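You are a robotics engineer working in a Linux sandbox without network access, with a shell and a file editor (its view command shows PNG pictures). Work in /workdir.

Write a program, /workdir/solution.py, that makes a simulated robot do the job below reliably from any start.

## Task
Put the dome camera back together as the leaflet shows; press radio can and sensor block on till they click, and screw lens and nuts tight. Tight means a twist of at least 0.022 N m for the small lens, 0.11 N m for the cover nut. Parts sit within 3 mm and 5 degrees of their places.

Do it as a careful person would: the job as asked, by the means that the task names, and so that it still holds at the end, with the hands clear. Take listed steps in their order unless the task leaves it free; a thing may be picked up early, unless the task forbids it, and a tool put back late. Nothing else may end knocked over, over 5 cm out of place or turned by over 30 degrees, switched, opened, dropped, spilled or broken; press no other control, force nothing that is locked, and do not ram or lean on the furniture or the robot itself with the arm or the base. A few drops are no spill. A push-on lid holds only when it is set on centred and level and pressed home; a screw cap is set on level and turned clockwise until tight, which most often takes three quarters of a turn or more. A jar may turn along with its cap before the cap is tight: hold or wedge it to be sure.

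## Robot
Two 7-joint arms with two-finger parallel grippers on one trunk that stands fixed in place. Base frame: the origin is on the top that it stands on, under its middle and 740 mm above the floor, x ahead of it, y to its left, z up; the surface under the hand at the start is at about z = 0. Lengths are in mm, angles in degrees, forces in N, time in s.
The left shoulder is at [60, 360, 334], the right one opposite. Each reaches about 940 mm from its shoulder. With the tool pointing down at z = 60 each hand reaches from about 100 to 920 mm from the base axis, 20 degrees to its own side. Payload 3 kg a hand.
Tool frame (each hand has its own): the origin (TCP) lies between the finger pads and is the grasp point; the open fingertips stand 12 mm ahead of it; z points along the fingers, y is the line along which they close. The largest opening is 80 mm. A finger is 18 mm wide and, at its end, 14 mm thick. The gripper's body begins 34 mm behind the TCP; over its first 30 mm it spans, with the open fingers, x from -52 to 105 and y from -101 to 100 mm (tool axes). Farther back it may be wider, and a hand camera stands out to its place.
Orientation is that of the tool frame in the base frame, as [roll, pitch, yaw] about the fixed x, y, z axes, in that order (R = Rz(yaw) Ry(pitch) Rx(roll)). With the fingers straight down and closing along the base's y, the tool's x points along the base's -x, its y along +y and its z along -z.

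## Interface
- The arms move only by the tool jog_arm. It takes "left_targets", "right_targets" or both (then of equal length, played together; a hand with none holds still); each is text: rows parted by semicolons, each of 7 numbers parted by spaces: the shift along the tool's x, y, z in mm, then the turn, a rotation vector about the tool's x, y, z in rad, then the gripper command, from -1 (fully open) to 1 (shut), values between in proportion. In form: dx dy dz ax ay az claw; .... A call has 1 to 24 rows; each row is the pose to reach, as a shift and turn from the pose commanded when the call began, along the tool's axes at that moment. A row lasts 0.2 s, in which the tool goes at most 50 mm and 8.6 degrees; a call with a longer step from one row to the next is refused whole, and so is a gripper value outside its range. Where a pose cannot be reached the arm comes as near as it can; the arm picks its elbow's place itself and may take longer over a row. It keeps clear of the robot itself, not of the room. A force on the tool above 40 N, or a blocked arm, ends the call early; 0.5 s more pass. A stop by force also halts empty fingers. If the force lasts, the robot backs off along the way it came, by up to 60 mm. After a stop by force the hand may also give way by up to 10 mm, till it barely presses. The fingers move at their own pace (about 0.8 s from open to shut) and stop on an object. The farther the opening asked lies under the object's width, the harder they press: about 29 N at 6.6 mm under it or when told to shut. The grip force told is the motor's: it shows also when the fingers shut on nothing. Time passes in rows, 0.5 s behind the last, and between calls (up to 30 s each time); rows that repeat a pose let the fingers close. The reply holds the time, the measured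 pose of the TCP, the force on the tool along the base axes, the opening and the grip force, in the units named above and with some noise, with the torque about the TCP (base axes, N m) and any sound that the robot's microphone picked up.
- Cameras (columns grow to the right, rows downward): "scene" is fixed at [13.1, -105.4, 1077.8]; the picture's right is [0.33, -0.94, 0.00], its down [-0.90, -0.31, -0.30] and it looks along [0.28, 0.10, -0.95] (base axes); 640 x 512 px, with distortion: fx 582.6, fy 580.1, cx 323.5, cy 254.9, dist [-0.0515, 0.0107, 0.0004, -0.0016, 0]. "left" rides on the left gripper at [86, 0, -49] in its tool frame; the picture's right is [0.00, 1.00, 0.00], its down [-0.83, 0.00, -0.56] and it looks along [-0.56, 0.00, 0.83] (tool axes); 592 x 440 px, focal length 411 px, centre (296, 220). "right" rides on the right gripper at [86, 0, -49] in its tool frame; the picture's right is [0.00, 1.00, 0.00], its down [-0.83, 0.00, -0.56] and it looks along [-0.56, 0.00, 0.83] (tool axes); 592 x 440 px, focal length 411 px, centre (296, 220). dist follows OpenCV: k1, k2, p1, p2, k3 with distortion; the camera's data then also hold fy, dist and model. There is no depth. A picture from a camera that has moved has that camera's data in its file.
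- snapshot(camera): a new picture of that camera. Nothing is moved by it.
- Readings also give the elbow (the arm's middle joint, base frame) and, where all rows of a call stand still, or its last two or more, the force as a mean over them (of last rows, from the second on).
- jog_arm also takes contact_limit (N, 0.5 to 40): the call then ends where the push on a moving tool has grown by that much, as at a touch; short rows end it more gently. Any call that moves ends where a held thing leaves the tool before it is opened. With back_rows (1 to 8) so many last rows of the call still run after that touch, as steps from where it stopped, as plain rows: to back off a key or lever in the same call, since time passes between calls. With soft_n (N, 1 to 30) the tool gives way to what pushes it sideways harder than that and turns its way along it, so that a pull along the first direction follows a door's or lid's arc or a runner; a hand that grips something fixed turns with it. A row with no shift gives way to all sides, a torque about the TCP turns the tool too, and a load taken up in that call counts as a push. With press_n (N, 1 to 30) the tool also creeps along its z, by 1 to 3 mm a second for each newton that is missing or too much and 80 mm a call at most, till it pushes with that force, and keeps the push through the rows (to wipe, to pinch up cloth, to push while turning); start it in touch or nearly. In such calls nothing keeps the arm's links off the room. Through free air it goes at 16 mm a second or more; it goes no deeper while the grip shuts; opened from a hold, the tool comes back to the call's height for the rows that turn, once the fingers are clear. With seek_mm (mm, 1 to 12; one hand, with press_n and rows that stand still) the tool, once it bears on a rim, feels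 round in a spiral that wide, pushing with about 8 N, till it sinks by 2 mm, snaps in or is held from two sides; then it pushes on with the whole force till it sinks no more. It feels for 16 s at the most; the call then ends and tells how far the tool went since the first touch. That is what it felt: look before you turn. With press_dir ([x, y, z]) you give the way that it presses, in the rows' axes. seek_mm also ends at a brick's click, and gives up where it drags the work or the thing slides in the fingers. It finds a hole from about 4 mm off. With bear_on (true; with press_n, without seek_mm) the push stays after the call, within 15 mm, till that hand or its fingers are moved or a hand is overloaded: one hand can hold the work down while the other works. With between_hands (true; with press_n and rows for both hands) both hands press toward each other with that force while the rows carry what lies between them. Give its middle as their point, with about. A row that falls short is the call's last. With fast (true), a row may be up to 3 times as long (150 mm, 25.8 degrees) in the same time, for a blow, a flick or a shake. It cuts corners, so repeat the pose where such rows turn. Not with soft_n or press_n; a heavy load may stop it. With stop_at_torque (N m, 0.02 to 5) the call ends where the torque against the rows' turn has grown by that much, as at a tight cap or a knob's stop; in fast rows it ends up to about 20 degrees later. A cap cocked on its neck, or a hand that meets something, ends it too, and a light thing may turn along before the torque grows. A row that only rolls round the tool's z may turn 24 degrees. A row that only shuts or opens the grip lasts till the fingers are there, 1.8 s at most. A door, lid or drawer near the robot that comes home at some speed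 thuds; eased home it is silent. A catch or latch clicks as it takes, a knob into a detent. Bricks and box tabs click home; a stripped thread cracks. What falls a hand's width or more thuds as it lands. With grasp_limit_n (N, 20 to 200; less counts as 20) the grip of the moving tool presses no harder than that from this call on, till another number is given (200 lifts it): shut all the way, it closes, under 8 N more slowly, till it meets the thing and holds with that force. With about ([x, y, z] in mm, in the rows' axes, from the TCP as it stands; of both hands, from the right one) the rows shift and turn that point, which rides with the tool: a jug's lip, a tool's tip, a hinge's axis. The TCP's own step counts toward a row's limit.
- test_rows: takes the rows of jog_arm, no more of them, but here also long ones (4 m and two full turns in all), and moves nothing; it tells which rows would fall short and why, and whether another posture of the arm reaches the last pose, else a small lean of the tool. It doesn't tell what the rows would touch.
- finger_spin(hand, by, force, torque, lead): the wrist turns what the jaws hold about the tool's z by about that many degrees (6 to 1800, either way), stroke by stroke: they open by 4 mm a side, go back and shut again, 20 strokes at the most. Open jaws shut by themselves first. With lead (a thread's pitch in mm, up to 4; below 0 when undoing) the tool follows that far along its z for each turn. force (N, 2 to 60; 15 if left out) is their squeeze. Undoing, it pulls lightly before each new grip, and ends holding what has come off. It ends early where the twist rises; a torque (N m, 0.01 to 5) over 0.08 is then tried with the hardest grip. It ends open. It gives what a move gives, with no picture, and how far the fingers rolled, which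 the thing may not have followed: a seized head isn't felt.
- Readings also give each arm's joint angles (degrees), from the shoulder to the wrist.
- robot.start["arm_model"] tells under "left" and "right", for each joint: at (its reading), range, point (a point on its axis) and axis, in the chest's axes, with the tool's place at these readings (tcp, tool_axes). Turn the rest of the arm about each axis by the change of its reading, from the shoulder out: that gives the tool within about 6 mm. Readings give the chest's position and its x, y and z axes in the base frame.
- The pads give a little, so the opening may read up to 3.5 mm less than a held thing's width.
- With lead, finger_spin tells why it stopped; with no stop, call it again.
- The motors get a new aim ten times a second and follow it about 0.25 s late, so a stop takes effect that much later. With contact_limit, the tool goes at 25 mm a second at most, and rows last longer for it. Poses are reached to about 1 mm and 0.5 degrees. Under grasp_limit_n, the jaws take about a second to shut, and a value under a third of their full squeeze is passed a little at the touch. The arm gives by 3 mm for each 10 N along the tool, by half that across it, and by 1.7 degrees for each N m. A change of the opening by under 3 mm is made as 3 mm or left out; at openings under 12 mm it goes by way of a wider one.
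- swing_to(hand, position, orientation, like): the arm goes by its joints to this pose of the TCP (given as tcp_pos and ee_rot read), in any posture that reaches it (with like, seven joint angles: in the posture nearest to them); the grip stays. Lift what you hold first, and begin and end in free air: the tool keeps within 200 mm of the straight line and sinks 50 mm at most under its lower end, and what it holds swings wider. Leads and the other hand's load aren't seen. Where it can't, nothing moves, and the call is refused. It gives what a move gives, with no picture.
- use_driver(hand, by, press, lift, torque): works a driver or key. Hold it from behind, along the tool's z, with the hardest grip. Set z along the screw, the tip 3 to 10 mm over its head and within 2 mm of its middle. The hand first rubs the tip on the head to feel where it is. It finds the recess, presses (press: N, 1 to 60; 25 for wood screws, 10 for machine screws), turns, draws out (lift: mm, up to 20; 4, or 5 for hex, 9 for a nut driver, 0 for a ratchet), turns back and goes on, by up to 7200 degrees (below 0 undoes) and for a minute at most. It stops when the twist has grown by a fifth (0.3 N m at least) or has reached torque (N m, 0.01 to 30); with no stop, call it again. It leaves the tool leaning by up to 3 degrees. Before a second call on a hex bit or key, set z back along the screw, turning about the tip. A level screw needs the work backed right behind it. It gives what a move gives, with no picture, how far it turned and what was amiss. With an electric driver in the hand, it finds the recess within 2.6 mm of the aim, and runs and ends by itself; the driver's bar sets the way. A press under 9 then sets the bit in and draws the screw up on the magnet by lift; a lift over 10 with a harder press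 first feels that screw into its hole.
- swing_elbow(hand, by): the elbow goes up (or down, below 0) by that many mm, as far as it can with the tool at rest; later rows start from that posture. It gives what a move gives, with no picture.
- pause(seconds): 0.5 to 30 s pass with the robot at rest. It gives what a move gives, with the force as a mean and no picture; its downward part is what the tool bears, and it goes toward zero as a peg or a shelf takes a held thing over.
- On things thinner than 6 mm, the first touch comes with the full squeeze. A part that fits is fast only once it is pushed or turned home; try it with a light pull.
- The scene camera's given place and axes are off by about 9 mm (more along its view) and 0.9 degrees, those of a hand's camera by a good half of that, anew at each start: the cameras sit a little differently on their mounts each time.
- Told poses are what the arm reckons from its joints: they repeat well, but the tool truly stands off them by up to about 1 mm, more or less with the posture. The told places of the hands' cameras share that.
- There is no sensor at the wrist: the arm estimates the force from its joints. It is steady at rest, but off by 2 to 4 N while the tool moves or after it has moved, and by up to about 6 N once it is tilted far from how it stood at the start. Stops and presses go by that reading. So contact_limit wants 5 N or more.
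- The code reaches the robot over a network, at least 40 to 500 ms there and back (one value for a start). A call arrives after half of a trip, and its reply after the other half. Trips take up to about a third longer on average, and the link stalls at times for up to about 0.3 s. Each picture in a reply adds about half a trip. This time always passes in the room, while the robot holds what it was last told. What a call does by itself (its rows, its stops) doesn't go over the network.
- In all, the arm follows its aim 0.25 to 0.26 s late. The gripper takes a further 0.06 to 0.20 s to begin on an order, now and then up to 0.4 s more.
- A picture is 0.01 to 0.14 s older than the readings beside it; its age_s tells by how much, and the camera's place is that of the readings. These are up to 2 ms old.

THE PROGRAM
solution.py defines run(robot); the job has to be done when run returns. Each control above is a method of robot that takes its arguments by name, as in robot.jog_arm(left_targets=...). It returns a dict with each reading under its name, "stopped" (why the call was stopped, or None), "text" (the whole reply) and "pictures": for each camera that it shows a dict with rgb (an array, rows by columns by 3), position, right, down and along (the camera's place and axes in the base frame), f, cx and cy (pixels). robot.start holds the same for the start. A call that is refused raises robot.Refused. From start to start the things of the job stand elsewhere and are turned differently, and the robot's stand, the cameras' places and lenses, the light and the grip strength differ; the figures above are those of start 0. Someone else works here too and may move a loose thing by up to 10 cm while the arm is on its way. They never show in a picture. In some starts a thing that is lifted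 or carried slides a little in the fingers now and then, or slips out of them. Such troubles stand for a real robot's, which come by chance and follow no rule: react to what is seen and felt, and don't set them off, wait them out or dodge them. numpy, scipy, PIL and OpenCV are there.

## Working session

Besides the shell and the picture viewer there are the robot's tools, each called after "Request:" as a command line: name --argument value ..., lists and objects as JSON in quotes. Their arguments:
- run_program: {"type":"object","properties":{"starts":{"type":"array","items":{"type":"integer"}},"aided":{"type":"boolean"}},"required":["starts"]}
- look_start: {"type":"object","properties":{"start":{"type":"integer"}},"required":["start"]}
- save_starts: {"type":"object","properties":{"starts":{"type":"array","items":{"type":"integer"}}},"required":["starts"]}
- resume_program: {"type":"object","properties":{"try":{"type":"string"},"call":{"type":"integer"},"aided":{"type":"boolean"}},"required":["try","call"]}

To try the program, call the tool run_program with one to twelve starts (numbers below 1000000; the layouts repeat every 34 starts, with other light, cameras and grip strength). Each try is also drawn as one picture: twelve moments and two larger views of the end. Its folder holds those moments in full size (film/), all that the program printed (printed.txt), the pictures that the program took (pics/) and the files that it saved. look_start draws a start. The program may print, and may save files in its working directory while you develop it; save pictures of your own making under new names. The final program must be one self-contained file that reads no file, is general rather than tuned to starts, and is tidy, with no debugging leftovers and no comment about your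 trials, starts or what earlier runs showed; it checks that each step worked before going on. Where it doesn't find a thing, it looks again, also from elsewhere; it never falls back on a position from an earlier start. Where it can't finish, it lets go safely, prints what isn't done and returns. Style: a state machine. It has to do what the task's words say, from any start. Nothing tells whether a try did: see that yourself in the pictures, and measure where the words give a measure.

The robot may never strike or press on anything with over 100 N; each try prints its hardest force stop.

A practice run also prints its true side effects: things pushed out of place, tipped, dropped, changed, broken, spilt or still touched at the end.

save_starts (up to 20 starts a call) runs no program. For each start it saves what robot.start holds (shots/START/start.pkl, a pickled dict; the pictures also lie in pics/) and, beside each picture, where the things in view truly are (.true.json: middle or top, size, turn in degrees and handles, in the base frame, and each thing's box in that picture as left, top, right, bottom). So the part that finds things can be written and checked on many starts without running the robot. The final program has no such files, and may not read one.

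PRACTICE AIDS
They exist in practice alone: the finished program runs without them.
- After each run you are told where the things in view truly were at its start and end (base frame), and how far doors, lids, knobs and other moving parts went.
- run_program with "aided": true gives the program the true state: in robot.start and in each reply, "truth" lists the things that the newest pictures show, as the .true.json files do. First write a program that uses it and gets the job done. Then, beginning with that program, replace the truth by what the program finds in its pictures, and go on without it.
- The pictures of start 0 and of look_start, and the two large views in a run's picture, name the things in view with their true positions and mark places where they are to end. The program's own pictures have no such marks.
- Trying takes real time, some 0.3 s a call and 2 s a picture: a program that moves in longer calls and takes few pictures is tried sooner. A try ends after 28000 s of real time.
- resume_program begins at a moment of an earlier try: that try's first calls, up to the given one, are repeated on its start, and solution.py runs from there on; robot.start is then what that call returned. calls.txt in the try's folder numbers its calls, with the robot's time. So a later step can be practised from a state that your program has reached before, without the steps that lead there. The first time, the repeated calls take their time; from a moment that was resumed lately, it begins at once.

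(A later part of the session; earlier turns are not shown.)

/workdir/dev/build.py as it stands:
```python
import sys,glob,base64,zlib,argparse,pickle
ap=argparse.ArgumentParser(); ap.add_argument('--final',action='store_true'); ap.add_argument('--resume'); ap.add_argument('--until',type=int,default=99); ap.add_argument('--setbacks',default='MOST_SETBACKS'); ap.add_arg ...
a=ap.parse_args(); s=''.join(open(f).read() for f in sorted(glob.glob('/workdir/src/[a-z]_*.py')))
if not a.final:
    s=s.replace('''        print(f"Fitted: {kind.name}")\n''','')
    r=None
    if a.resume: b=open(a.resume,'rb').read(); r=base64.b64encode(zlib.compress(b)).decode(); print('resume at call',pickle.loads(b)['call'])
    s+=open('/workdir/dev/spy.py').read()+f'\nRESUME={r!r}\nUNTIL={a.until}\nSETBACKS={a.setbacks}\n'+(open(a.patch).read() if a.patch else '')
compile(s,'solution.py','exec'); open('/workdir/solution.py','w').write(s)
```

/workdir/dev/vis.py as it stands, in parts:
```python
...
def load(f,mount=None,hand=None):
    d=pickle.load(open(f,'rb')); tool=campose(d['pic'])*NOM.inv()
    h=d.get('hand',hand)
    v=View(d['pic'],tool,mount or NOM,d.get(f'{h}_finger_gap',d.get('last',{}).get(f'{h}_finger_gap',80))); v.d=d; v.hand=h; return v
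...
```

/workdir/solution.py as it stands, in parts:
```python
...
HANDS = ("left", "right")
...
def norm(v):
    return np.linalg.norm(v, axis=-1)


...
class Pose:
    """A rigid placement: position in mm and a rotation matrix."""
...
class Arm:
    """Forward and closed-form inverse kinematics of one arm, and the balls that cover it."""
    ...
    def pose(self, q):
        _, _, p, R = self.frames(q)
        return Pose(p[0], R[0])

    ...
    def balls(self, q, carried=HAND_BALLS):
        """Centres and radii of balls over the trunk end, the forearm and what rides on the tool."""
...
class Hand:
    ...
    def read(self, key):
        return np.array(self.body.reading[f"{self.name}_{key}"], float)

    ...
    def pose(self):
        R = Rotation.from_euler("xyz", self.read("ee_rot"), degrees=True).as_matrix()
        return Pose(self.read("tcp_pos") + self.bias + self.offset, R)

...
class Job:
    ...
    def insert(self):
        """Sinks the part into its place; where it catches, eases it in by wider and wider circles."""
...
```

```bash
cd /workdir; cat src/f_room.py
```

```text
# ---------------------------------------------------------------- the room

# Fixed to the robot's stand: the camera post with its bracket, and the feet of the arms.
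STAND = [Round(52, 0, 46), box(190, 62, 40, 104, at=(-15, 0)),
         *[box(188, 186, 0, 20, at=(-6, y)) for y in (-360, 360)],
         *[box(150, 150, 0, 70, at=(-20, y)) for y in (-360, 360)],
         *[Round(r, 0, z, at=(60, y)) for r, z in ((76, 40), (68, 100), (60, 300)) for y in (-360, 360)]]
# Fixed to the kit board, about the dome base: the board itself and its holders.
MAT = [box(330, 810, -MAT_TOP, 0, at=(55, 0))]
HOLDERS = [box(24, 26, 0, 5, at=(-60, 135)), Round(8, 0, 11, at=(-50, -137)), Round(8, 0, 4, at=(10, -137)),
           *[Round(3, 0, 5, at=(-60, y)) for y in (200, 245, 290)], *[Round(5, 0, 9, at=(30 + x, 255 + y)) for x, y in STUDS]]


class Room:
    """What the arms have to keep clear of: furniture, the parts fitted so far and the loose ones."""

    def __init__(self):
        self.board = None
        self.fitted, self.loose, self.taken_spots = [], [], []

    def move_assembly(self, before, after):
        """Slides and turns the whole assembly as one of its parts has gone from before to after."""
        change = flat(*after.p[:2], 0, after.yaw) * flat(*before.p[:2], 0, before.yaw).inv()
        for thing in self.fitted:
            thing.pose = change * thing.pose

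    def rest(self, kind, R, xy, lift=0.0):
        """The pose with these axes that has its middle over xy and lies on the mat or the table, or lift above."""
        pose = kind.resting(R, xy, 0.0)
        skin = pose(kind.skin)
        over_mat = MAT[0].distance_across(self.board.inv()(skin)[:, :2]) < -0.5
        return pose.shifted((max(0.0, (MAT_TOP * over_mat - skin[:, 2]).max()) + lift) * Z)

    def ceiling(self):
        """The height that clears all parts."""
        return max([68.0] + [thing.pose.p[2] + thing.kind.height for thing in self.fitted]) if self.board else 290.0

    def furniture_distances(self, points):
        """Distances to the robot's camera post, and to the leaflet and the walls."""
        z = points[..., 2]
        post = np.hypot(points[..., 0] + 0.2 * np.maximum(z - 100, 0), points[..., 1]) - 24
        others = np.full(z.shape, 1000.0)
        if self.board:
            x, y, _ = np.moveaxis(self.board.inv()(points), -1, 0)
            leaflet = np.maximum.reduce([(229 - x) * 0.878 + z * 0.479, np.abs(y) - 213, z - 268])
            others = np.minimum.reduce([leaflet, y + 640, 435 - x])
        return np.array([np.minimum(post, distance_to(STAND[:2], points)), others])

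    def ground_distance(self, points):
        return np.minimum(points[..., 2], distance_to(MAT + HOLDERS, self.board.inv()(points)))

    def clearance(self, balls, without=None):
        """How far the nearest of the balls is from the table and all that stands on it, up to 10 mm."""
        nearest = min(10.0, (self.furniture_distances(balls[:, :3]) - balls[:, 3]).min())
        low = balls[balls[:, 2] - balls[:, 3] < self.ceiling() + 10]
        if not len(low):
            return nearest
        points, radii = low[:, :3], low[:, 3]
        bodies = [(STAND[2:], Pose())]
        bodies += [thing.body for thing in self.fitted + self.loose if thing is not without
                   and (norm(points[:, :2] - thing.middle[:2]) - radii).min() < thing.kind.radius + 20]
        distances = [self.ground_distance(points)] + [distance_to(shape, pose.inv()(points)) for shape, pose in bodies]
        return min(nearest, (np.min(distances, 0) - radii).min())

    def free_spots(self, radius, without):
        """Spots on the mat with room for a part and the fingers, those in easy reach of both hands first."""
        spots = self.board(grid(np.arange(-100, 220, 12), np.arange(-400, 400, 12), [1]))
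        local = self.board.inv()(spots)
        room = np.minimum(distance_to(HOLDERS, local), 25 - MAT[0].distance_across(local[:, :2]) - 10)
        for thing in self.fitted + self.loose:
            if thing is not without:
                room = np.minimum(room, norm(spots[:, :2] - thing.middle[:2]) - thing.kind.radius)
        for spot in self.taken_spots:
            room = np.minimum(room, norm(spots[:, :2] - spot[:2]) - 20)
        cost = norm(spots[:, :2] - (self.board.p[0] + 140, 0)) + 6 * np.maximum(0, radius + 40 - room)
        chosen = []
        for index in np.argsort(cost):
            if room[index] > radius + 20 and all(norm(spots[index] - spot) > 35 for spot in chosen):
                chosen.append(spots[index])
            if len(chosen) == 6:
                break
        return chosen

    def open_ground(self, points):
        """Which points lie on the table, off the stand and the leaflet."""
        x, y, _ = self.board.inv()(points).T
        return ((x > -375) & (x < 420) & (np.abs(y) < 640) & ((x < 235) | (np.abs(y) > 215)) & (np.hypot(x, y) > 80)
                & (distance_to(STAND, points * (1, 1, 0) + Z) > 3))


# ---------------------------------------------------------------- recognising parts

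LEVEL_ENOUGH = 4.0
CONVINCING = 0.55


def colour_cast(views):
    """The camera's tint, judged by the green mat."""
    chroma = np.vstack([view.chroma[::4, ::4].reshape(-1, 2) for view in views])
    greenish = chroma[(chroma[:, 0] < -0.15) & (chroma[:, 1] < 0.1)]
    return np.median(greenish, 0) - HUES["mat"][0] if len(greenish) else np.zeros(2)


def hue_peaks(kind, view):
    """Pixels where a patch of the kind's colour and size lies on bare ground, best first."""
    centre = view.on_level(view.centre, MAT_TOP + kind.height / 2)
    size = max(3, round(0.8 * kind.radius * view.f / norm(centre - view.camera.p))) | 1
    own = view.colours[kind.hue] if kind.hue != "grey" else np.maximum.reduce(
        [view.colours[name] for name in ("grey", "dark", "violet")])
    own = own[::2, ::2]
    inner, outer = (cv2.blur(own, (side, side), borderType=cv2.BORDER_CONSTANT) for side in (size, 2 * size + 1))
    response = cv2.GaussianBlur(np.sqrt(np.maximum(inner, 0)) * (1 - (4 * outer - inner) / 3), (0, 0), size / 6)
    rows, columns = np.nonzero((response >= cv2.dilate(response, np.ones((size, size)))) & (response > 0.3))
    order = np.argsort(-response[rows, columns])
    return 2.0 * np.c_[columns, rows][order]


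def sought(shape, view, pose, mm, others=()):
    """(likeness, pose) of the best match within so many mm."""
    return view.search(shape, pose, round(mm * view.f / norm(pose.p - view.camera.p)) + 1, others)


def rated(kind, views, pose, others=()):
    likeness = np.mean([view.likeness(kind.shape, pose, 1, others).max() for view in views])
    return Thing(kind, pose, float(likeness) / kind.typical)


def spun_to_keys(kind, view, pose, others=()):
    """The pose turned about its axis till the marks on a round body match."""
    step = 75 / kind.radius
    poses = [pose * flat(0, 0, 0, yaw) for yaw in np.arange(0, kind.symmetry, step)]
    return max(poses, key=lambda turned: view.likeness(kind.keys, turned, 1, [(kind.shape, turned), *others]).max())


def sighting(kind, view, pose, others):
    """The Fit of a large part of the assembly, which may have been pushed and turned a little."""
    ends = STUD_ENDS if kind is COVER else []
    shape, keys = kind.shape + ends, kind.keys + ends
    step = 3 * norm(pose.p - view.camera.p) / view.f
    span = np.arange(-9, 9 + step, step)
    shifts = grid(span, span, [0])

    def turned(start, most):
        angle = math.degrees(step / kind.radius)
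        return [start * flat(0, 0, 0, yaw * angle) for yaw in range(-int(most / angle), int(most / angle) + 1)]

    def fitted(start):
        return Fit(shape, [view], start, (1, 1, 0, 0, 0, 1 if kind.symmetry else 0), (6, 4, 3, 2), others)

    starts = turned(pose, 8 if kind.symmetry and not keys else 0)
    evidence = np.array([view.evidence(shape, start, shifts, others) for start in starts]) - norm(shifts)
    best, shift = np.unravel_index(evidence.argmax(), evidence.shape)
    fit = fitted(starts[best].shifted(shifts[shift]))
    if keys:
        fit = fitted(max(turned(fit.pose, 16), key=lambda start: view.evidence(
            keys, start, np.zeros((1, 3)), [(shape, start), *others])[0] - 0.2 * start.angle_to(pose)))
    return max(fitted(pose), fit, key=lambda option: option.support)


def guesses(kind, view, spot, room, reach, others, fallen=False, tilted=False):
    """Poses on the view's ray to the spot that match best: upright, or else also fallen over, or also tilted."""
    def tried(R, near, mm, lift=0.0):
        pose = room.rest(kind, R, near, lift)
        for _ in range(2):
            pose = room.rest(kind, R, view.on_level(view.project(near), pose(kind.middle)[2]), lift)
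        return *sought(kind.shape, view, pose, mm, others), lift

    def best(options, count=1):
        return sorted(options, key=lambda option: -option[0])[:count]

    found = best((tried(R, spot, reach, lift) for R in kind.attitudes("upright") for lift in {0.0, kind.perch}),
                 4 if kind.symmetry == 360 else 1 + bool(kind.perch))
    if fallen:
        found += best((tried(R, spot, reach) for R in kind.attitudes("lying")), 4)
        found += best(tried(R, spot, reach) for R in kind.attitudes("inverted"))
    axes = [turn(Z, yaw) @ X for yaw in range(0, 360, 45)] + [Z, -Z]
    for option in [option for option in found if option[1].tilt < 135 and tilted]:
        for angle in (24, 14, 10, 6):
            _, pose, lift = option
            option, = best([option] + [tried(turn(axis, angle) @ pose.R, pose(kind.middle), 4, lift) for axis in axes])
        found.append(option)
    return [pose for _, pose, _ in found]


def crossing(views, points):
    """The point nearest to the rays from each view through its point."""
    weights = [np.eye(3) - 0.999 * np.outer(ray, ray) for ray in (unit(p - v.camera.p) for v, p in zip(views, points))]
    return np.linalg.solve(sum(weights), sum(w @ p for w, p in zip(weights, points)))


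def slid(kind, views, pose, others):
    """The Thing fitted to the views by sliding and turning it on its level."""
    return rated(kind, views, Fit(kind.shape, views, pose, (2, 2, 0.05, 0, 0, 6), (5, 3, 2), others).pose, others)


def refined(kind, views, pose, room, others):
    """Things near the pose as the views show them together: one fitted freely, and one set level if it nearly is."""
    seen = [sought(kind.shape, view, pose, 7, others)[1].p for view in views]
    free = Fit(kind.shape, views, Pose(crossing(views, seen), pose.R), (2, 2, 2, 6, 6, 6), (5, 4, 3, 2, 2), others).pose
    things = [rated(kind, views, free, others)]
    if free.tilt < 15:
        level = min((room.rest(kind, turn(Z, free.yaw), free(kind.middle), lift) for lift in {0.0, kind.perch}),
                    key=lambda resting: abs(resting.p[2] - free.p[2]))
        things.append(slid(kind, views, level, others))
    return things


def credit(thing, room):
    """A Thing's score, lessened the less likely its attitude is where it lies."""
    tilt, over_edge = thing.pose.tilt, abs(MAT[0].distance_across(room.board.inv()(thing.middle)[:2])) < thing.kind.radius + 3
    if tilt < 0.01:
        return thing.score
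    if tilt > 120:
        return 0.72 * thing.score
    return thing.score * (0.8 if tilt < LEVEL_ENOUGH else 0.93 if over_edge or tilt > 75 else 0.82)


def identify(kind, views, spot, room, reach, others=()):
    """The likeliest Thing of this kind near the spot, however it lies."""
    things = [thing for pose in guesses(kind, views[0], spot, room, reach, others, fallen=True, tilted=True)
              for thing in refined(kind, views, pose, room, others)]
    thing = max(things, key=lambda thing: credit(thing, room))
    if kind.keys:
        thing, = sorted(refined(kind, views, spun_to_keys(kind, views[0], thing.pose, others), room, others),
                        key=lambda thing: credit(thing, room))[-1:]
    return thing


def found_over(place, step, view, others):
    """The Thing that the view shows at the step's place, or else stuck on its way down to there."""
    def merit(thing):
        return thing.score - 0.15 * norm((thing.pose.p - place.p)[:2]) - 0.005 * (thing.pose.p - place.p)[2]

    seated = slid(step.kind, [view], place, others)
    lifts = [] if merit(seated) > 0.5 and norm(seated.pose.p - place.p) < 1.3 else np.arange(2, step.entry + 2, 2.0)
    return max([seated] + [slid(step.kind, [view], place.shifted(lift * Z), others) for lift in lifts], key=merit)


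def spot_things(view, kinds, room):
    """All that may be a loose part of these kinds in the view."""
    found, others = [], [thing.body for thing in room.fitted]
    for kind in kinds:
        spots = view.on_level(hue_peaks(kind, view), MAT_TOP + kind.height / 2)
        spots = spots[room.open_ground(spots) & view.shows(spots, others, border=8)]
        for spot in spots[:8 if kind.hue == "grey" else 4]:
            poses = guesses(kind, view, spot, room, 2 + kind.radius / 2, others, fallen=kind.tumbles and kind.radius < 21)
            thing = max((slid(kind, [view], pose, others) for pose in poses), key=lambda thing: credit(thing, room))
            found.append(Thing(kind, thing.pose, credit(thing, room)))
    return found


def sifted(things, wanted):
    """The surest things that do not overlap, large and coloured ones first; beyond those wanted, only very sure ones."""
    def rank(thing):
        return thing.score + 0.3 * (thing.kind.hue != "grey") + min(thing.score, CONVINCING) * min(thing.kind.radius / 25, 1)

    kept = []
    for thing in sorted(things, key=rank, reverse=True):
        apart = all(norm((thing.middle - other.middle)[:2]) > 0.7 * (thing.kind.radius + other.kind.radius) for other in kept)
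        surplus = sum(other.kind is thing.kind for other in kept) >= wanted.count(thing.kind)
        if apart and thing.kind in wanted and thing.score > (0.75 if surplus else 0.45 if thing.kind.hue == "grey" else 0.3):
            kept.append(thing)
    return kept
```

```bash
cd /workdir; cat src/e_parts.py; cat dev/p_self.py
```

```text
# ---------------------------------------------------------------- the kit

MAT_TOP = 8.0
STUDS = ((61, 0), (-35, 50), (-35, -50))


class Kind:
    """A kind of part, standing on z = 0.

    symmetry is the turn after which it looks the same (0 if round). It is gripped by the section of its shape
    given as (length, width, z0, z1), with the fingertips at the height tips; jaws lists the closing directions
    that suit its place. perch is the height of the kit's holder for it. keys counts the last pieces of the shape,
    if they alone tell the turn of a round body. typical is the likeness that a true match reaches.
    """

    def __init__(self, name, hue, symmetry, shape, section=None, tips=0.0, jaws=(0, 90), perch=0.0, tumbles=True,
                 keys=0, typical=0.7, soft=False):
        self.name, self.hue, self.symmetry, self.shape = name, hue, symmetry, shape
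        self.section, self.tips, self.jaws, self.perch, self.tumbles = section, tips, jaws, perch, tumbles
        self.keys, self.typical, self.soft = shape[len(shape) - keys:], typical, soft
        self.skin = skin_of(shape, 5.0)
        self.height, self.radius = self.skin[:, 2].max(), norm(self.skin[:, :2]).max()
        self.middle = vec(0, 0, self.height / 2)
        foot = self.skin[self.skin[:, 2] < 0.5, :2]
        self.tipping = math.degrees(math.atan2(np.abs(foot).max(0).min(), self.height / 2))
        self.stepped = bool(section) and np.abs(foot[:, 0]).max() > section[0] / 2 + 1

    def closings(self, jaws):
        """(direction, width) for closing on the section along these directions, or any if it is round."""
        directions = sorted({(jaw + back) % 360 for jaw in jaws for back in (0, 180)}) if self.symmetry else range(0, 360, 15)
        return [(jaw, self.section[jaw % 180 == 90]) for jaw in directions]

    def resting(self, R, xy, level):
        """The pose with these axes that has its middle over xy and its lowest point at level."""
        return Pose(np.r_[(xy[:2] - (R @ self.middle)[:2]), level - (self.skin @ R[2]).min()], R)

    def attitudes(self, way):
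        """Axes for all turns of a part that is "upright", "lying" or "inverted"."""
        period = 0 if self.keys else self.symmetry
        poised = {"upright": [np.eye(3)], "inverted": [turn(X, 180)],
                  "lying": [turn(X, 90) @ turn(Z, roll) for roll in range(0, period or 1, 90) if self.tumbles]}[way]
        yaws = np.arange(0, 360 if way == "lying" else period or 1, min(15, 300 / self.radius))
        return [turn(Z, yaw) @ R for R in poised for yaw in yaws]


BASE = Kind("dome base", "grey", 360, [
    Round(78, 0, 13.6, bore=70, rims=""), Round(72.7, 13.6, 16, bore=70, rims=""),
    Round(70, 0, 6, rims="", top="grey"),
    ring_mark(78, 13.6, tone=1), ring_mark(72.7, 13.6, tone=-1), ring_mark(70, 16, tone=1), ring_mark(70, 6, tone=1),
    *[Round(2.5, 6, 59, at=at, rims="side", clear=True) for at in STUDS], *[ring_mark(1.5, 60, at=at) for at in STUDS],
    Round(16.6, 6, 10.5, bore=14.5, at=(-38, 0), rims="top foot", tone=1),
    box_mark(34.8, 22.9, 9.5, at=(14, -36), tone=1), box_mark(31.5, 19.5, 9.5, at=(14, -36), tone=-1),
    *[box(1.65, 22.9, 6, 9.5, at=(14 + side * 16.6, -36), rims="") for side in (-1, 1)],
    *[box(34.8, 1.7, 6, 9.5, at=(14, -36 + side * 10.6), rims="") for side in (-1, 1)],
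    Round(4.7, 6, 8.5, at=(14, 2), tone=1), Round(2.5, 8.5, 14, at=(14, 2), tone=1),
    Round(3.4, 6, 8.5, at=(14, 38), tone=1), Round(1.25, 8.5, 14, at=(14, 38), tone=1),
    box(21.3, 7.4, 6, 8.5, at=(14, 20), rims="top foot", tone=1)], keys=19)
BASE_RIM = BASE.shape[:7]

SPEAKER = Kind("loudspeaker", "grey", 0, [
    Round(14, 0, 11.2, rims="side"), ring_mark(14, 11.2, tone=1), Round(12.3, 11.2, 12.1, rims="top", tone=-1, top="dark")],
    (27.5, 27.5, 0, 11), tips=5.7)
DESICCANT = Kind("desiccant block", "orange", 180, [box(29.8, 17.8, 0, 11.8, top="orange", wall="orange")],
                 (30, 18, 0, 12), tips=5)
POWER = Kind("power board", "blue", 360, [
    box(48, 30, 0, 1.6, rims="top", top="blue"), box(15.8, 17.8, 1.6, 12.7),
    box(19, 6.8, 1.6, 12.9, rims="top", tone=-1, top="dark"),
    *[Round(4, 12.7, 12.7, at=(0, side * 6.2), rims="", top="brass") for side in (-1, 1)],
    ring_mark(2.9, 1.6, at=(-18, 0), top="hole"), ring_mark(1.6, 1.6, at=(18, 0))],
    (19, 18, 2, 13), tips=4, jaws=(90,), tumbles=False)
SPACER = Kind("brass spacer", "brass", 0, [
    Round(6.3, 0, 20, bore=3, rims="", top="brass", wall="brass"), Round(6.3, 0, 20, clear=True),
    ring_mark(3.5, 20, tone=-1), ring_mark(3.2, 0, tone=1)], (12.7, 12.7, 4, 20), tips=12.5)
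MAINBOARD = Kind("mainboard", "glossy", 360, [
    Prism([(68, 3), (39.5, 31.5), (25.2, 43.5), (8.7, 49.6), (-36.9, 58), (-42.1, 53.2), (-50.3, 0),
           (-42.1, -53.2), (-36.9, -58), (8.7, -49.6), (25.2, -43.5), (39.5, -31.5), (68, -3)],
          0, 1.6, rims="top", top="glossy"),
    box(19.6, 19.6, 1.6, 10.8, tone=-1, wall="dark"), box_mark(12.5, 12.5, 10.8, tone=1),
    box(6, 12, 1.6, 6.6, at=(-39, 0), tone=1), *[ring_mark(2.9, 1.6, at=at, tone=-1) for at in STUDS]],
    (19.8, 19.8, 2, 11), tips=3.2, perch=6.4, tumbles=False, typical=0.45)
BLOCK = Kind("sensor block", "teal", 90, [box(27.9, 27.9, 0, 13.8, top="teal", wall="teal"), Round(6, 13.8, 20, top="dark")],
             (28, 28, 0, 14), tips=3.5)
CAN = Kind("radio can", "grey", 180, [box(17.8, 11.8, 0, 12.8, rims="foot side"), box_mark(17.8, 11.8, 12.8, tone=1, top="light")],
           (18, 12, 0, 13), tips=3.5)
LENS = Kind("small lens", "grey", 0, [
    Round(8.9, 0, 17.5, wall="dark"), ring_mark(7.6, 18, tone=1), ring_mark(6.4, 18, tone=-1, top="violet")],
    (18, 18, 0, 18), tips=5)
RING = Kind("infrared ring", "red", 30, [
    Round(20.8, 0, 6.2, bore=10, top="red", wall="red"),
    *[ring_mark(1.6, 7.5, at=(turn(Z, angle) @ X)[:2] * 17.5, tone=1) for angle in range(0, 360, 30)]],
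    (42, 42, 0, 6), tips=-1, jaws=range(0, 180, 15), perch=6.6, tumbles=False, keys=12)
HOOD = Kind("lens hood", "grey", 0, [
    Round(13.9, 0, 8.7, clear=True), Round(13.9, 0, 8.7, bore=9.6, rims="", top="grey", wall="dark"),
    ring_mark(10.1, 8.7, tone=-1)], (28, 28, 0, 9), tips=2.8, soft=True)
LINER = Kind("black liner", "grey", 0, [
    Round(29.2, 0, 14.1, clear=True), Round(29.2, 0, 14.1, bore=21.9, rims="", wall="dark"),
    Round(24.6, 14.1, 22.2, bore=21.9, rims="top side", top="dark")], (58.4, 58.4, 0, 14), tips=4, typical=0.45)
BUBBLE = Kind("clear bubble", "grey", 0, [
    Round(29.8, 0, 2, bore=25.7, rims="foot", top="grey"), ring_mark(25.7, 2, tone=-1),
    *[Round(r, z0, z1, rims="", clear=True) for r, z0, z1 in ((27, 2, 22), (25, 22, 30), (19, 30, 36), (12, 36, 39))]],
    (54, 54, 2, 16), tips=4, tumbles=False)
COVER = Kind("dome cover", "grey", 360, [
    Round(77.9, 0, 34.2, rims="foot side", clear=True), Round(77.9, 0, 34.2, bore=27.5, rims="", top="grey"),
    ring_mark(77.9, 34.2, tone=1), Round(29.8, 34.2, 43.9, bore=27.5),
    *[ring_mark(3, 34.2, at=at, tone=-1) for at in STUDS]],
    (59.6, 59.6, 34, 44), tips=35.7, jaws=range(0, 180, 15), tumbles=False, keys=3)
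NUT = Kind("cover nut", "grey", 0, [
    Round(7, 0, 3.2, rims="foot side"), Round(9.8, 3.2, 14.1, top="grey", wall="grey"),
    ring_mark(2.7, 14.1, tone=-1, top="hole"), ring_mark(2.7, 0, tone=1)], (19.8, 19.8, 3, 14), tips=4.5)

# What shows of the studs once the cover is on.
STUD_ENDS = [piece for at in STUDS for piece in (Round(2.5, 34.2, 45.2, at=at, rims="side"), ring_mark(1.5, 46.2, at=at))]


class Thing:
    """A part in the room; score tells how surely it was recognised."""

    def __init__(self, kind, pose, score=1.0):
        self.kind, self.pose, self.score = kind, pose, score

    @property
    def middle(self):
        return self.pose(self.kind.middle)

    @property
    def body(self):
        return self.kind.shape, self.pose


class Thread:
    """A screw thread: its pitch, the turns till it is home, the twist to tighten it with and the squeeze for that."""

    def __init__(self, pitch, turns, twist, squeeze):
        self.pitch, self.turns, self.twist, self.squeeze = pitch, turns, twist, squeeze


class Step:
    """One part's place on its host. It begins to engage entry mm above that place, and sinks freely to landing."""

    def __init__(self, kind, host, place, entry, clicks=False, thread=None):
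        self.kind, self.host, self.place, self.entry, self.clicks, self.thread = kind, host, place, entry, clicks, thread
        self.landing = thread.pitch * thread.turns if thread else 1.5 if clicks else 0.0


STEPS = [
    Step(SPEAKER, BASE, flat(-38, 0, 6), 4.5),
    Step(DESICCANT, BASE, flat(14, -36, 6), 3.5),
    Step(POWER, BASE, flat(14, 20, 8.5, 90), 6.5),
    *[Step(SPACER, BASE, flat(*at, 6), 54) for at in STUDS],
    Step(MAINBOARD, BASE, flat(0, 0, 26), 34),
    Step(BLOCK, MAINBOARD, flat(0, 0, 4.9), 6, clicks=True),
    Step(CAN, MAINBOARD, flat(-39, 0, 1.9, 90), 5, clicks=True),
    Step(LENS, MAINBOARD, flat(0, 0, 18.9), 7, thread=Thread(0.5, 3, 0.065, 20)),
    Step(RING, MAINBOARD, flat(0, 0, 18.9), 18),
    Step(HOOD, MAINBOARD, flat(0, 0, 25.1), 12),
    Step(LINER, MAINBOARD, flat(0, 0, 1.6), 32),
    Step(BUBBLE, LINER, flat(0, 0, 15.5), 10),
    Step(COVER, BASE, flat(0, 0, 13.8), 68),
    *[Step(NUT, COVER, flat(*at, 34.2), 12.2, thread=Thread(0.8, 6, 0.16, 60)) for at in STUDS]]
def run(robot):
    _N['model'] = robot.start['arm_model']; J = _N['job'] = Job(robot)
    st = J.wake
    while st != J.choose: st = st()
    rng = np.random.default_rng(int(abs(J.room.board.p[1])*100)); D = []; P = J.pilot
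    def rec(hand, kind):
        L = J.body.reading; why = ' '.join(str(v) for k, v in L.items() if 'out of reach' in k)
        D.append((hand.name, kind, hand.q, J.body.other(hand).q, hand.gap, why)); pickle.dump((_N['model'], L['chest position'], L['chest axes'], D), open('self.pkl', 'wb')); return why
    for hand, own in ((1,1),(0,1),(0,0),(1,0)):
      hand = J.body.hands[hand]; S = (hand if own else J.body.other(hand)).arm.shoulder; n = 0
      for k in range(400):
        if n >= (22 if own else 9) or time.time()-_N['t0'] > 1500: break
        az = rng.uniform(-50, 85)*-np.sign(S[1]); u = turn(Z, az) @ X
        R = pointing_down(rng.uniform(0, 360), rng.choice([0, 0, 0, 12, 24, -12, 36]))
        start = P.above(Pose(S*(1,1,0) + u*rng.uniform(250, 300), R), outfit(30))
        q = hand.arm.postures(start, 10)
        if not len(q): continue
        q = q[P.leeway(hand, q, outfit(80)).min(1) > 10]
        tw = np.abs(q[:, 4]) > 100; q = q[tw if own and rng.random() < 0.6 else ~tw]
        if not len(q): continue
        q = q[np.argsort(np.abs(wrap(q[:, 4], 180)) + 0.3*np.abs(q[:, 2]))[:10]]; q = q[rng.integers(len(q))]
        try:
            P.travel(hand, q); hand.grip(30); n += 1; rec(hand, own)
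            z = rng.choice([22, 22, 40, 70]); down = hand.pose.shifted((z - hand.pose.p[2])*Z)
            def free(p): return J.room.clearance(placed_balls(p, outfit(30)[len(HAND_BALLS):])) > 2 and J.room.clearance(placed_balls(p, HAND_BALLS[(p(HAND_BALLS[:, :3]) - S)[:, :2].__pow__(2).sum(1) > 130**2])) > 2
            while down.p[2] < 100 and not all(free(down.shifted(-d*u)) for d in range(0, 121, 10)): down = down.shifted(10*Z)
            path = [hand.pose, down]; hand.move(down, 20)
            if not rec(hand, own):
                for d in (40, 80, 120):
                    hand.move(down.shifted(-d*u), 8, contact_limit=15) if 0 else hand.move(down.shifted(-d*u), 8)
                    if rec(hand, own): break
                hand.move(down, 30)
            hand.move(path[0], 30)
        except Setback as e: log('SETBACK', e)
    print(len(D), sum('body' in d[-1] for d in D))
```

```bash
cd /workdir/dev; python3 build.py; cat > t30.py <<'E'
import sys, pickle, numpy as np
sys.path.insert(0,'..')
exec(open('../solution.py').read().split('# ---------------------------------------------------------------- the job')[0])
np.set_printoptions(precision=0, suppress=True, linewidth=200)
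rows=[]
from collections import Counter
C=Counter()
for s in (1,9,14,22):
    model,cp,ca,D=pickle.load(open(f'../runs/021_start{s}/self.pkl','rb'))
    chest=Pose(cp,np.array(ca).T); arms={n:Arm(model[n],chest) for n in HANDS}
    for name,own,q,oq,gap,why in D:
        C[why]+=1
        rows.append((s,name,own,q,oq,gap,why,arms))
print(C)
for s,name,own,q,oq,gap,why,arms in rows:
    if 'body' in why and own:
        a=arms[name]; p=a.pose(q)
        c,r=a.balls(q); c=c[0]
        d=np.linalg.norm(c[19:,None]-c[None,:12],axis=2)-r[19:,None]-r[None,:12]
        i,j=np.unravel_index(d.argmin(),d.shape)
        print(s,name,q,(p.p-a.shoulder*(1,1,0)),round(d.min()),i+19,j)
E
python3 t30.py | head -170
```

```text
Counter({'': 842, "row 1 (row 1: the arm would meet the robot's body; short by 7.0 mm and 0.0 degrees)": 15, "row 3 (row 3: the arm would meet the robot's body; short by 8.0 mm and 0.0 degrees)": 12, "row 5 (row 5: the arm would meet the robot's body; short by 7.0 mm and 0.0 degrees)": 9, "row 3 (row 3: the arm would meet the robot's body; short by 6.0 mm and 0.0 degrees)": 9, "row 3 (row 3: the arm would meet the robot's body; short by 9.0 mm and 0.0 degrees)": 9, "row 4 (row 4: the arm would meet the robot's body; short by 8.0 mm and 0.0 degrees)": 8, "row 4 (row 4: the arm would meet the robot's body; short by 4.0 mm and 0.0 degrees)": 7, "row 4 (row 4: the arm would meet the robot's body; short by 9.0 mm and 0.0 degrees)": 7, "row 5 (row 5: the arm would meet the robot's body; short by 9.0 mm and 0.0 degrees)": 7, "row 3 (row 3: the arm would meet the robot's body; short by 4.0 mm and 0.0 degrees)": 7, "row 2 (row 2: the arm would meet the robot's body; short by 3.0 mm and 0.0 degrees)": 7, "row 4 (row 4: the arm would meet the robot's body; short by 6.0 mm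 and 0.0 degrees)": 7, "row 5 (row 5: the arm would meet the robot's body; short by 3.0 mm and 0.0 degrees)": 6, "row 4 (row 4: the arm would meet the robot's body; short by 7.0 mm and 0.0 degrees)": 5, "row 6 (row 6: the arm would meet the robot's body; short by 6.0 mm and 0.0 degrees)": 5, "row 3 (row 3: the arm would meet the robot's body; short by 5.0 mm and 0.0 degrees)": 5, "row 1 (row 1: the arm would meet the robot's body; short by 6.0 mm and 0.0 degrees)": 5, "row 2 (row 2: the arm would meet the robot's body; short by 7.0 mm and 0.0 degrees)": 5, "row 2 (row 2: the arm would meet the robot's body; short by 8.0 mm and 0.0 degrees)": 4, "row 5 (row 5: the arm would meet the robot's body; short by 8.0 mm and 0.0 degrees)": 4, "row 3 (row 3: the arm would meet the robot's body; short by 3.0 mm and 0.0 degrees)": 4, "row 4 (row 4: the arm would meet the robot's body; short by 5.0 mm and 0.0 degrees)": 4, "row 2 (row 2: the arm would meet the robot's body; short by 4.0 mm and 0.0 degrees)": 4, "row 3 (row 3: the arm would meet the robot's body; short by 7.0 mm and 0.0 degrees)": 4, "row 1 (row 1: the arm would meet the robot's body; short by 4.0 mm and 0.0 degrees)": 3, "row 1 (row 1: the arm would meet the robot's body; short by 8.0 mm and 0.0 degrees)": 3, 'row 5 (row 5: joint 4 at its end (1 is at the shoulder); short by 5.0 mm and 0.0 degrees)': 3, "row 5 (row 5: the arm would meet the robot's body; short by 10.0 mm and 0.0 degrees)": 3, "row 3 (row 3: the arm would meet the robot's body; short by 10.0 mm and 0.0 degrees)": 3, "row 6 (row 6: the arm would meet the robot's body; short by 9.0 mm and 0.0 degrees)": 3, "row 5 (row 5: the arm would meet the robot's body; short by 6.0 mm and 0.0 degrees)": 3, "row 1 (row 1: the arm would meet the robot's body; short by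 3.0 mm and 0.0 degrees)": 3, "row 2 (row 2: the arm would meet the robot's body; short by 6.0 mm and 0.0 degrees)": 3, "row 4 (row 4: the arm would meet the robot's body; short by 3.0 mm and 0.0 degrees)": 3, "row 1 (row 1: the arm would meet the robot's body; short by 5.0 mm and 0.0 degrees)": 3, "row 6 (row 6: the arm would meet the robot's body; short by 5.0 mm and 0.0 degrees)": 2, "row 2 (row 2: the arm would meet the robot's body; short by 9.0 mm and 0.0 degrees)": 2, "row 5 (row 5: the arm would meet the robot's body; short by 4.0 mm and 0.0 degrees)": 2, "row 2 (row 2: the arm would meet the robot's body; short by 10.0 mm and 0.0 degrees)": 2, "row 6 (row 6: the arm would meet the robot's body; short by 8.0 mm and 0.0 degrees)": 2, "row 2 (row 2: the arm would meet the robot's body; short by 5.0 mm and 0.0 degrees)": 2, 'row 1 (row 1: joint 1, 3 at its end (1 is at the shoulder); short by 8.0 mm and 0.0 degrees)': 1, 'row 5 (row 5: joint 4 at its end (1 is at the shoulder); short by 9.0 mm and 0.0 degrees)': 1, 'row 1 (row 1: joint 5 at its end (1 is at the shoulder); short by 5.0 mm and 0.0 degrees)': 1, 'row 4 (row 4: joint 3 at its end (1 is at the shoulder); short by 5.0 mm and 0.0 degrees)': 1, 'row 2 (row 2: joint 4, 6 at its end (1 is at the shoulder); short by 9.0 mm and 0.0 degrees)': 1, 'row 3 (row 3: joint 4, 6 at its end (1 is at the shoulder); short by 5.0 mm and 0.0 degrees)': 1, 'row 2 (row 2: joint 3 at its end (1 is at the shoulder); short by 8.0 mm and 0.0 degrees)': 1, "row 5 (row 5: the arm would meet the robot's body; short by 5.0 mm and 0.0 degrees)": 1, 'row 3 (row 3: the arm would meet the other arm; short by 9.0 mm and 0.0 degrees)': 1, 'row 2 (row 2: joint 1 at its end (1 is at the shoulder); short by 6.0 mm and 0.0 degrees)': 1, 'row 2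 (row 2: joint 4, 6 at its end (1 is at the shoulder); short by 8.0 mm and 0.0 degrees)': 1, "row 4 (row 4: the arm would meet the robot's body; short by 10.0 mm and 0.0 degrees)": 1, 'row 1 (row 1: joint 4 at its end (1 is at the shoulder); short by 6.0 mm and 0.0 degrees)': 1, 'row 6 (row 6: joint 3 at its end (1 is at the shoulder); short by 7.0 mm and 0.0 degrees)': 1, 'row 1 (row 1: joint 3 at its end (1 is at the shoulder); short by 5.0 mm and 0.0 degrees)': 1, 'row 2 (row 2: joint 3 at its end (1 is at the shoulder); short by 7.0 mm and 0.0 degrees)': 1, 'row 2 (row 2: joint 3 at its end (1 is at the shoulder); short by 3.0 mm and 0.0 degrees)': 1, 'row 2 (row 2: the arm would meet the other arm; short by 8.0 mm and 0.0 degrees)': 1, 'row 3 (row 3: joint 4 at its end (1 is at the shoulder); short by 4.0 mm and 0.0 degrees)': 1, "row 6 (row 6: the arm would meet the robot's body; short by 3.0 mm and 0.0 degrees)": 1, 'row 5 (row 5: the arm would meet the other arm; short by 9.0 mm and 0.0 degrees)': 1, "row 6 (row 6: the arm would meet the robot's body; short by 7.0 mm and 0.0 degrees)": 1, 'row 5 (row 5: joint 3 at its end (1 is at the shoulder); short by 4.0 mm and 0.0 degrees)': 1, 'row 4 (row 4: joint 1, 7 at its end (1 is at the shoulder); short by 13.0 mm and 0.0 degrees)': 1, 'row 3 (row 3: joint 4, 6 at its end (1 is at the shoulder); short by 8.0 mm and 0.0 degrees)': 1, 'row 5 (row 5: the arm would meet the other arm; short by 4.0 mm and 0.0 degrees)': 1})
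1 right [  99.   17.   -3.  164.  131.    0. -134.] [ 49. 198.  22.] 38 61 1
1 right [103. -10. -97. 174. -22.  31.  17.] [191.  52.  50.] 35 21 7
1 right [ 160.   38.  -80.  167. -137.   -2.   42.] [142. 174.  70.] 33 66 7
1 right [ 109.  -14. -118.  174.  -14.   37.   20.] [151.  25.  40.] 34 61 3
1 right [-154.  -12.  164.  165. -130.   -4.   41.] [177.  97.  41.] 36 47 1
1 right [ 120.    9.  -54.  164.  149.   -2. -104.] [163. 167.  70.] 29 66 7
1 right [-37.  12. 113. 174. -49.  39.  -2.] [ 46. 206.  70.] 20 21 9
1 right [-120.   32.   60.  166. -159.   16.  -84.] [ 226. -105.   42.] 16 66 9
1 right [ 16.  10.  52. 172. -24.  40.  12.] [ 43. 148.  40.] 32 61 3
1 right [  -4.   12.   53.  162.  140.  -15. -127.] [174. 123.  70.] 43 61 2
1 right [  56.   12.  -20.  166. -124.   -5.   34.] [112. 169.  42.] 38 47 1
1 right [  35.   12.  -22.  166. -129.   -6.   46.] [169. 105.  43.] 39 47 1
1 right [ -87.  -12.  100.  166. -150.   -6.   21.] [203.  46.  71.] 22 66 9
1 right [ -16.    9.   55.  162.  152.  -15. -166.] [176. 100.  80.] 44 61 3
1 right [  18.    6.  -16.  166. -156.    4. -188.] [213.  30.  52.] 42 61 1
1 right [-25.  11.   3. 168. 148.  -1.  97.] [126. -99.  40.] 22 35 1
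1 right [ -20.  -23.   95.  166. -143.   -1.   28.] [102. 203.  70.] 25 66 9
1 left [ -24.   17.   47.  166. -145.    9.  108.] [ 152. -166.   40.] 29 66 7
1 left [-67.  82.  69. 162. -84.  82.  74.] [ 148. -173.   32.] 26 21 7
1 left [-140.  -13.  163.  165. -127.   -5. -174.] [ 155. -136.   40.] 37 47 1
1 left [-103.   34.   57.  166. -158.   14.  -97.] [239.  22.  40.] 18 66 7
1 left [ 29.  10.  47. 162. 146. -13. -48.] [  92. -184.   70.] 40 47 2
1 left [-119.   12.   57.  166. -140.   -2.   77.] [188. 132.  70.] 26 66 7
1 left [ 58.  15.  10. 162. 137.  -4. -14.] [ 125. -161.   31.] 35 35 1
1 left [  84.    8.  -48.  165. -149.  -11.   80.] [ 123. -142.   70.] 39 36 2
1 left [ -16.  -21.   97.  163. -142.  -16.   45.] [  37. -204.   81.] 42 24 2
1 left [ -60.   17.    1.  164. -139.    0.   12.] [145. 126.  22.] 23 24 1
1 left [ 150.  -60. -105.  161.  -92.   69.    6.] [ 121. -261.   39.] 32 21 9
1 left [ -61.    9.   20.  168. -127.  -11. -157.] [204.  27.  70.] 39 35 2
1 left [ -3.  10.  46. 162. 147. -13. -38.] [ 177. -107.   70.] 40 35 2
1 left [ -70.   15.   11.  169. -150.    5.  -45.] [116.  95.  22.] 24 55 1
1 left [  42.   14.   -3.  166. -146.   -1. -187.] [ 100. -144.   32.] 37 61 1
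1 left [-14.  17.   2. 162. 152.  -1. 108.] [173.  80.  22.] 24 24 1
1 left [ 73.  25. -25. 161. 141.  -1. -28.] [199. -56.  22.] 31 47 1
9 right [ 84.  11. -52. 166. 148.  -6. 110.] [209.  16.  73.] 23 66 7
9 right [  16.    6.   27.  172. -163.    9.  -19.] [107. 143.  43.] 9 66 9
9 right [-129.   -5.  114.  170. -148.   -9.  -15.] [161.   1.  71.] 14 66 9
9 right [-118.  -21.  105.  162. -143.  -14.   52.] [198. -54.  71.] 37 35 2
9 right [ 127.   45.  -70.  160. -142.   -8.   60.] [208.  98.  57.] 47 60 4
9 right [ 142.  -10. -122.  165.  139.  -13.   -8.] [195.  19.  71.] 41 24 2
9 right [  80.   21.  -81.  166. -142.    1.   27.] [221. -47.  63.] 29 66 7
9 right [-128.  -10.  128.  163. -144.  -13. -116.] [197.  44.  71.] 41 24 2
9 right [ -37.   20.   43.  167. -140.    3. -129.] [154. 135.  43.] 30 66 9
9 right [ -17.    7.   45.  168.  142.   -8. -173.] [171.  36.  63.] 39 47 2
9 right [  64.   12.  -21.  165. -130.   -6. -140.] [ 98. 178.  43.] 37 24 1
9 right [-162.  -12.  143.  161. -147.  -12. -208.] [207. -31.  61.] 42 61 2
9 right [ -35.   19.   52.  168. -141.    9.   90.] [156. 161.  43.] 24 66 9
9 right [ 50.  20. -43. 165. 152.   7. -91.] [202. -74.  33.] 32 66 7
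9 right [-147.   -5.  138.  171. -141.   -6.  -27.] [160.  27.  62.] 30 21 9
9 right [ 126.   -7. -106.  173.  -16.   15.   33.] [226. 127.  55.] 43 21 7
9 left [-44.   6.  52. 167. 152. -10. -92.] [170.  12.  70.] 34 47 2
9 left [-110.   20.   51.  167.  139.   10.  -29.] [143. 151.  23.] 30 60 3
9 left [-127.   15.   98.  173.  -38.   26.   33.] [240.  64.  70.] 26 21 7
9 left [ -50.  -22.  123.  161. -139.   -9.   49.] [  65. -197.   43.] 37 24 1
9 left [-118.  -10.  126.  164. -141.  -13. -117.] [185. -74.  71.] 42 35 2
9 left [ -29.   17.    3.  162.  136.   -1. -106.] [149. 142.  23.] 32 61 1
9 left [ 101.   11.  -52.  163. -142.  -14.   50.] [  96. -183.   71.] 40 36 2
9 left [  70.   10.   -9.  168. -139.   -2.   70.] [  31. -172.   43.] 32 36 1
9 left [ 120.  -13. -110.  174.  -17.   27.   28.] [182. -91.  43.] 39 21 9
9 left [ -67.   14.   46.  167. -157.    8.  -60.] [207.   1.  41.] 15 66 7
9 left [ -13.   14.   21.  163.  132.   -7. -103.] [208.  32.  41.] 40 61 1
9 left [ -10.  -15.   95.  164. -151.  -10. -148.] [  24. -210.   80.] 26 66 7
9 left [-120.   15.   62.  172.  -26.   41.   20.] [110. 111.  40.] 33 61 3
9 left [ 119.  -14. -127.  168.  136.   13.  -15.] [217.   2.  33.] 41 60 3
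9 left [120.  18. -42. 165. 158.   7.  74.] [ 123. -173.   33.] 31 66 9
9 left [ 155.  -19. -120.  173.  -22.   21.   45.] [ 112. -183.   32.] 35 21 9
9 left [ -53.   12.   53.  167. -143.   -4.   68.] [ 187. -105.   71.] 22 66 7
14 right [-110.  -14.   99.  167. -144.    7.   13.] [226. -75.  62.] 24 66 9
14 right [  59.   18.   -4.  161. -139.   -2.   23.] [ 69. 196.  22.] 34 35 1
14 right [-163.  -12.  164.  165. -130.   -5. -135.] [191.  66.  40.] 38 24 1
14 right [ 138.    6.  -51.  164.  158.   -1. -132.] [ 69. 217.  69.] 24 66 7
14 right [  49.   14.   21.  162.  132.   -7. -123.] [127. 175.  40.] 42 61 1
14 right [ 39.  12.  17. 164. 138.  -5.  -2.] [151. 124.  42.] 39 24 1
14 right [ -74.  -15.  128.  164. -140.   -1. -153.] [118. 173.  42.] 40 36 1
14 right [-145.  -12.  158.  165. -128.   -6.   37.] [176. 108.  42.] 39 47 1
14 right [  -8.    7.   31.  170.  142.    7. -182.] [183.  51.  42.] 35 60 4
14 right [   4.   28.   40.  167. -140.    8.   41.] [ 21. 196.  22.] 33 47 1
14 right [ -89.   19.   27.  166. -127.   -3. -168.] [184. -86.  40.] 30 24 1
14 right [  19.   13.  -13.  164. -142.   -4. -175.] [177.  69.  40.] 36 36 1
14 right [  64.  -19. -124.  171.  -29.   40.   25.] [ 118. -107.   32.] 37 21 7
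14 right [ -90.   -9.  122.  162. -150.  -16.   40.] [151. 140.  82.] 42 35 3
14 right [ 37.  13.  -8. 169. 147.   2.  63.] [156.  28.  31.] 33 57 1
14 right [ -46.   11.   -8.  167. -143.   -3. -182.] [ 143. -103.   40.] 30 36 1
14 right [117.  19. -44. 165. 151.   3. -77.] [147. 146.  41.] 30 66 7
14 right [ -79.   10.   24.  166. -134.  -10.   31.] [187. -83.  70.] 37 47 2
14 right [  64.   15.  -67.  164. -152.   -7. -139.] [202. -25.  62.] 38 66 7
14 right [ -24.   14.    8.  164.  133.   -3. -131.] [ 167. -114.   32.] 31 61 1
14 left [ -43.   11.  -14.  167. -125.   -3.   11.] [161. 117.  40.] 29 24 1
14 left [ -84.   10.   49.  163.  145.  -13. -115.] [136. 148.  70.] 38 61 2
14 left [100.  13.  -2. 169. 147.   1.  47.] [  28. -154.   31.] 33 57 1
14 left [ -88.  -10.  131.  163. -144.  -13. -114.] [ 114. -165.   69.] 41 35 2
14 left [  67.  -28. -114.  164.  138.   -1.  -43.] [177. 106.  39.] 31 54 2
14 left [  48.   11.   -4.  168. -138.   -1.  -15.] [  74. -156.   40.] 34 24 1
14 left [ 159.  -15. -154.  164.  157.    6.  -26.] [200. -24.  22.] 45 60 3
14 left [-130.   29.   68.  165.  129.   -4.  -38.] [137. 148.  40.] 26 35 1
14 left [-112.   56.   40.  162. -151.    8. -153.] [232.   4.  22.] 36 22 2
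14 left [ 139.   -9. -131.  172.  -27.   15. -152.] [235. -80.  39.] 36 21 9
14 left [-63.  17.  77. 173. 141.  21. -18.] [ 193. -129.   52.] 19 66 7
14 left [  56.   13.   17.  165.  126.   -5. -128.] [ 123. -166.   40.] 42 61 1
14 left [ -7. -26. 112. 166. 153.  15.  73.] [  60. -264.   61.] 19 66 7
14 left [148.  29. -80. 174.  59.  46. -35.] [ 124. -124.   49.] 35 61 3
14 left [ -69.   16.    4.  166. -144.    2. -179.] [120. 128.  21.] 23 47 1
14 left [  44.   10.  -46.  162. -145.  -13.   47.] [202. -36.  69.] 39 36 2
14 left [ 79.  33. -54. 162. 163.   8.  97.] [241.  48.  39.] 35 66 9
14 left [-113.  -16.  132.  174.   46.   26.  -28.] [174.  -6.  21.] 29 61 2
14 left [ 140.   47.  -70.  160. -134.  -12.   56.] [ 173. -142.   51.] 45 48 2
14 left [ 98.  12. -50. 165. 151.  -6. 112.] [192. -75.  69.] 26 66 9
14 left [ -50.  -19.  124.  169.  138.   14. -106.] [ 152. -167.   41.] 21 66 7
22 right [-118.   34.   81.  167.  143.    3.  -40.] [233. -41.  72.] 24 66 9
22 right [ -76.  -35.  114.  166. -140.    6.   46.] [221.  21.  41.] 30 60 3
22 right [ -57.  -16.  115.  169. -146.   10.   26.] [143. 147.  41.] 27 66 9
22 right [-34.  42.  78. 165. 137.  -7. -49.] [ 62. 215.  70.] 38 59 4
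22 right [   6.   13.   22.  164.  130.   -6. -127.] [206.  41.  42.] 40 61 2
22 right [ -34.    8.   43.  168.  142.   -8. -162.] [176. -20.  62.] 32 61 2
22 right [ -53.   -8.  122.  162. -152.  -16. -148.] [ 37. 199.  83.] 44 36 3
22 right [ 150.   -5. -126.  172.  138.   -6.   87.] [156.  10.  63.] 29 66 7
22 right [ 103.   32.  -65.  160. -138.   -8.   52.] [200.  82.  43.] 41 35 1
22 right [  74.    5.  -50.  168. -158.   -9.  -17.] [132.  89.  71.] 26 66 7
22 right [ -52.   -6.  124.  165. -158.  -13. -162.] [ 28. 179.  80.] 37 66 9
22 right [ 91.  28. -74. 172.  72.  61. -13.] [159.  52.  42.] 32 36 1
22 right [ 113.    5.  -55.  169. -154.   -9.  -29.] [ 53. 149.  71.] 21 66 7
22 right [ -25.   22.   43.  168. -136.    4.   38.] [111. 167.  40.] 29 66 9
22 right [-71. -13. 118. 173.  17.  39. -18.] [132.  85.  42.] 35 61 3
22 right [-23.   5.  46. 171. 144.  -6.  61.] [155.  11.  62.] 35 57 2
22 right [ -71.    5.   44.  167. -164.    2.  -29.] [202. -59.  62.] 16 66 9
22 right [-124.  -13.  160.  164. -132.   -6. -138.] [125. 164.  42.] 39 24 1
22 right [ 107.   10.  -50.  162. -145.  -13.   54.] [ 71. 192.  71.] 39 47 2
22 right [ 75.  10. -56. 166. 141.  -0. -94.] [236. -21.  70.] 28 66 7
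22 left [ 91.  17.   3. 162. 135.  -1. -35.] [  49. -199.   22.] 31 47 1
22 left [ 155.  -12. -164.  165.  133.   -4.  -23.] [178.  90.  41.] 29 35 1
22 left [ -84.   28.   41.  167. -140.    9.   43.] [196.   9.  23.] 32 66 7
22 left [-40.   8.  70. 173. -16.  41.  11.] [122. -92.  50.] 31 61 3
22 left [100.  18. -45. 165. 153.   3. -84.] [186. -97.  43.] 28 66 9
22 left [ -94.   51.   48.  165. -152.    8. -143.] [219. -89.  50.] 27 66 7
22 left [-121.  -24.  136.  166.  148.   12.  -95.] [208.  54.  23.] 30 66 7
22 left [ -97.  -42.  112.  163. -131.   -3.   46.] [215.  57.  41.] 38 59 3
22 left [  81.    9.  -62.  167. -137.  -12.   90.] [ 154. -110.   70.] 37 21 9
22 left [ 137.   40.  -67.  163. -136.   -1.   49.] [ 177. -142.   43.] 39 59 3
22 left [ -57.   16.    6.  166. -139.    2. -111.] [153.  94.  22.] 33 35 1
22 left [  -8.    7.  -35.  171. -145.    7.    8.] [140. 108.  41.] 22 59 4
22 left [109.  20. -41. 165. 147.   1. -60.] [ 166. -121.   42.] 36 66 9
22 left [ 29.  13.   2. 166. 134.  -1. -56.] [186. -37.  33.] 32 47 1
22 left [  63.   50.  -66.  159. -131.  -14.   59.] [175. 125.  40.] 36 24 1
22 left [-116.   -9.  134.  163. -147.  -13. -154.] [ 175. -101.   70.] 40 47 2
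22 left [  -5.   15.   -7.  162. -148.   -4. -195.] [195.  -5.  32.] 38 61 1
22 left [  56.   10.    8.  169.  133.   -2. -161.] [ 127. -121.   41.] 35 36 1
```

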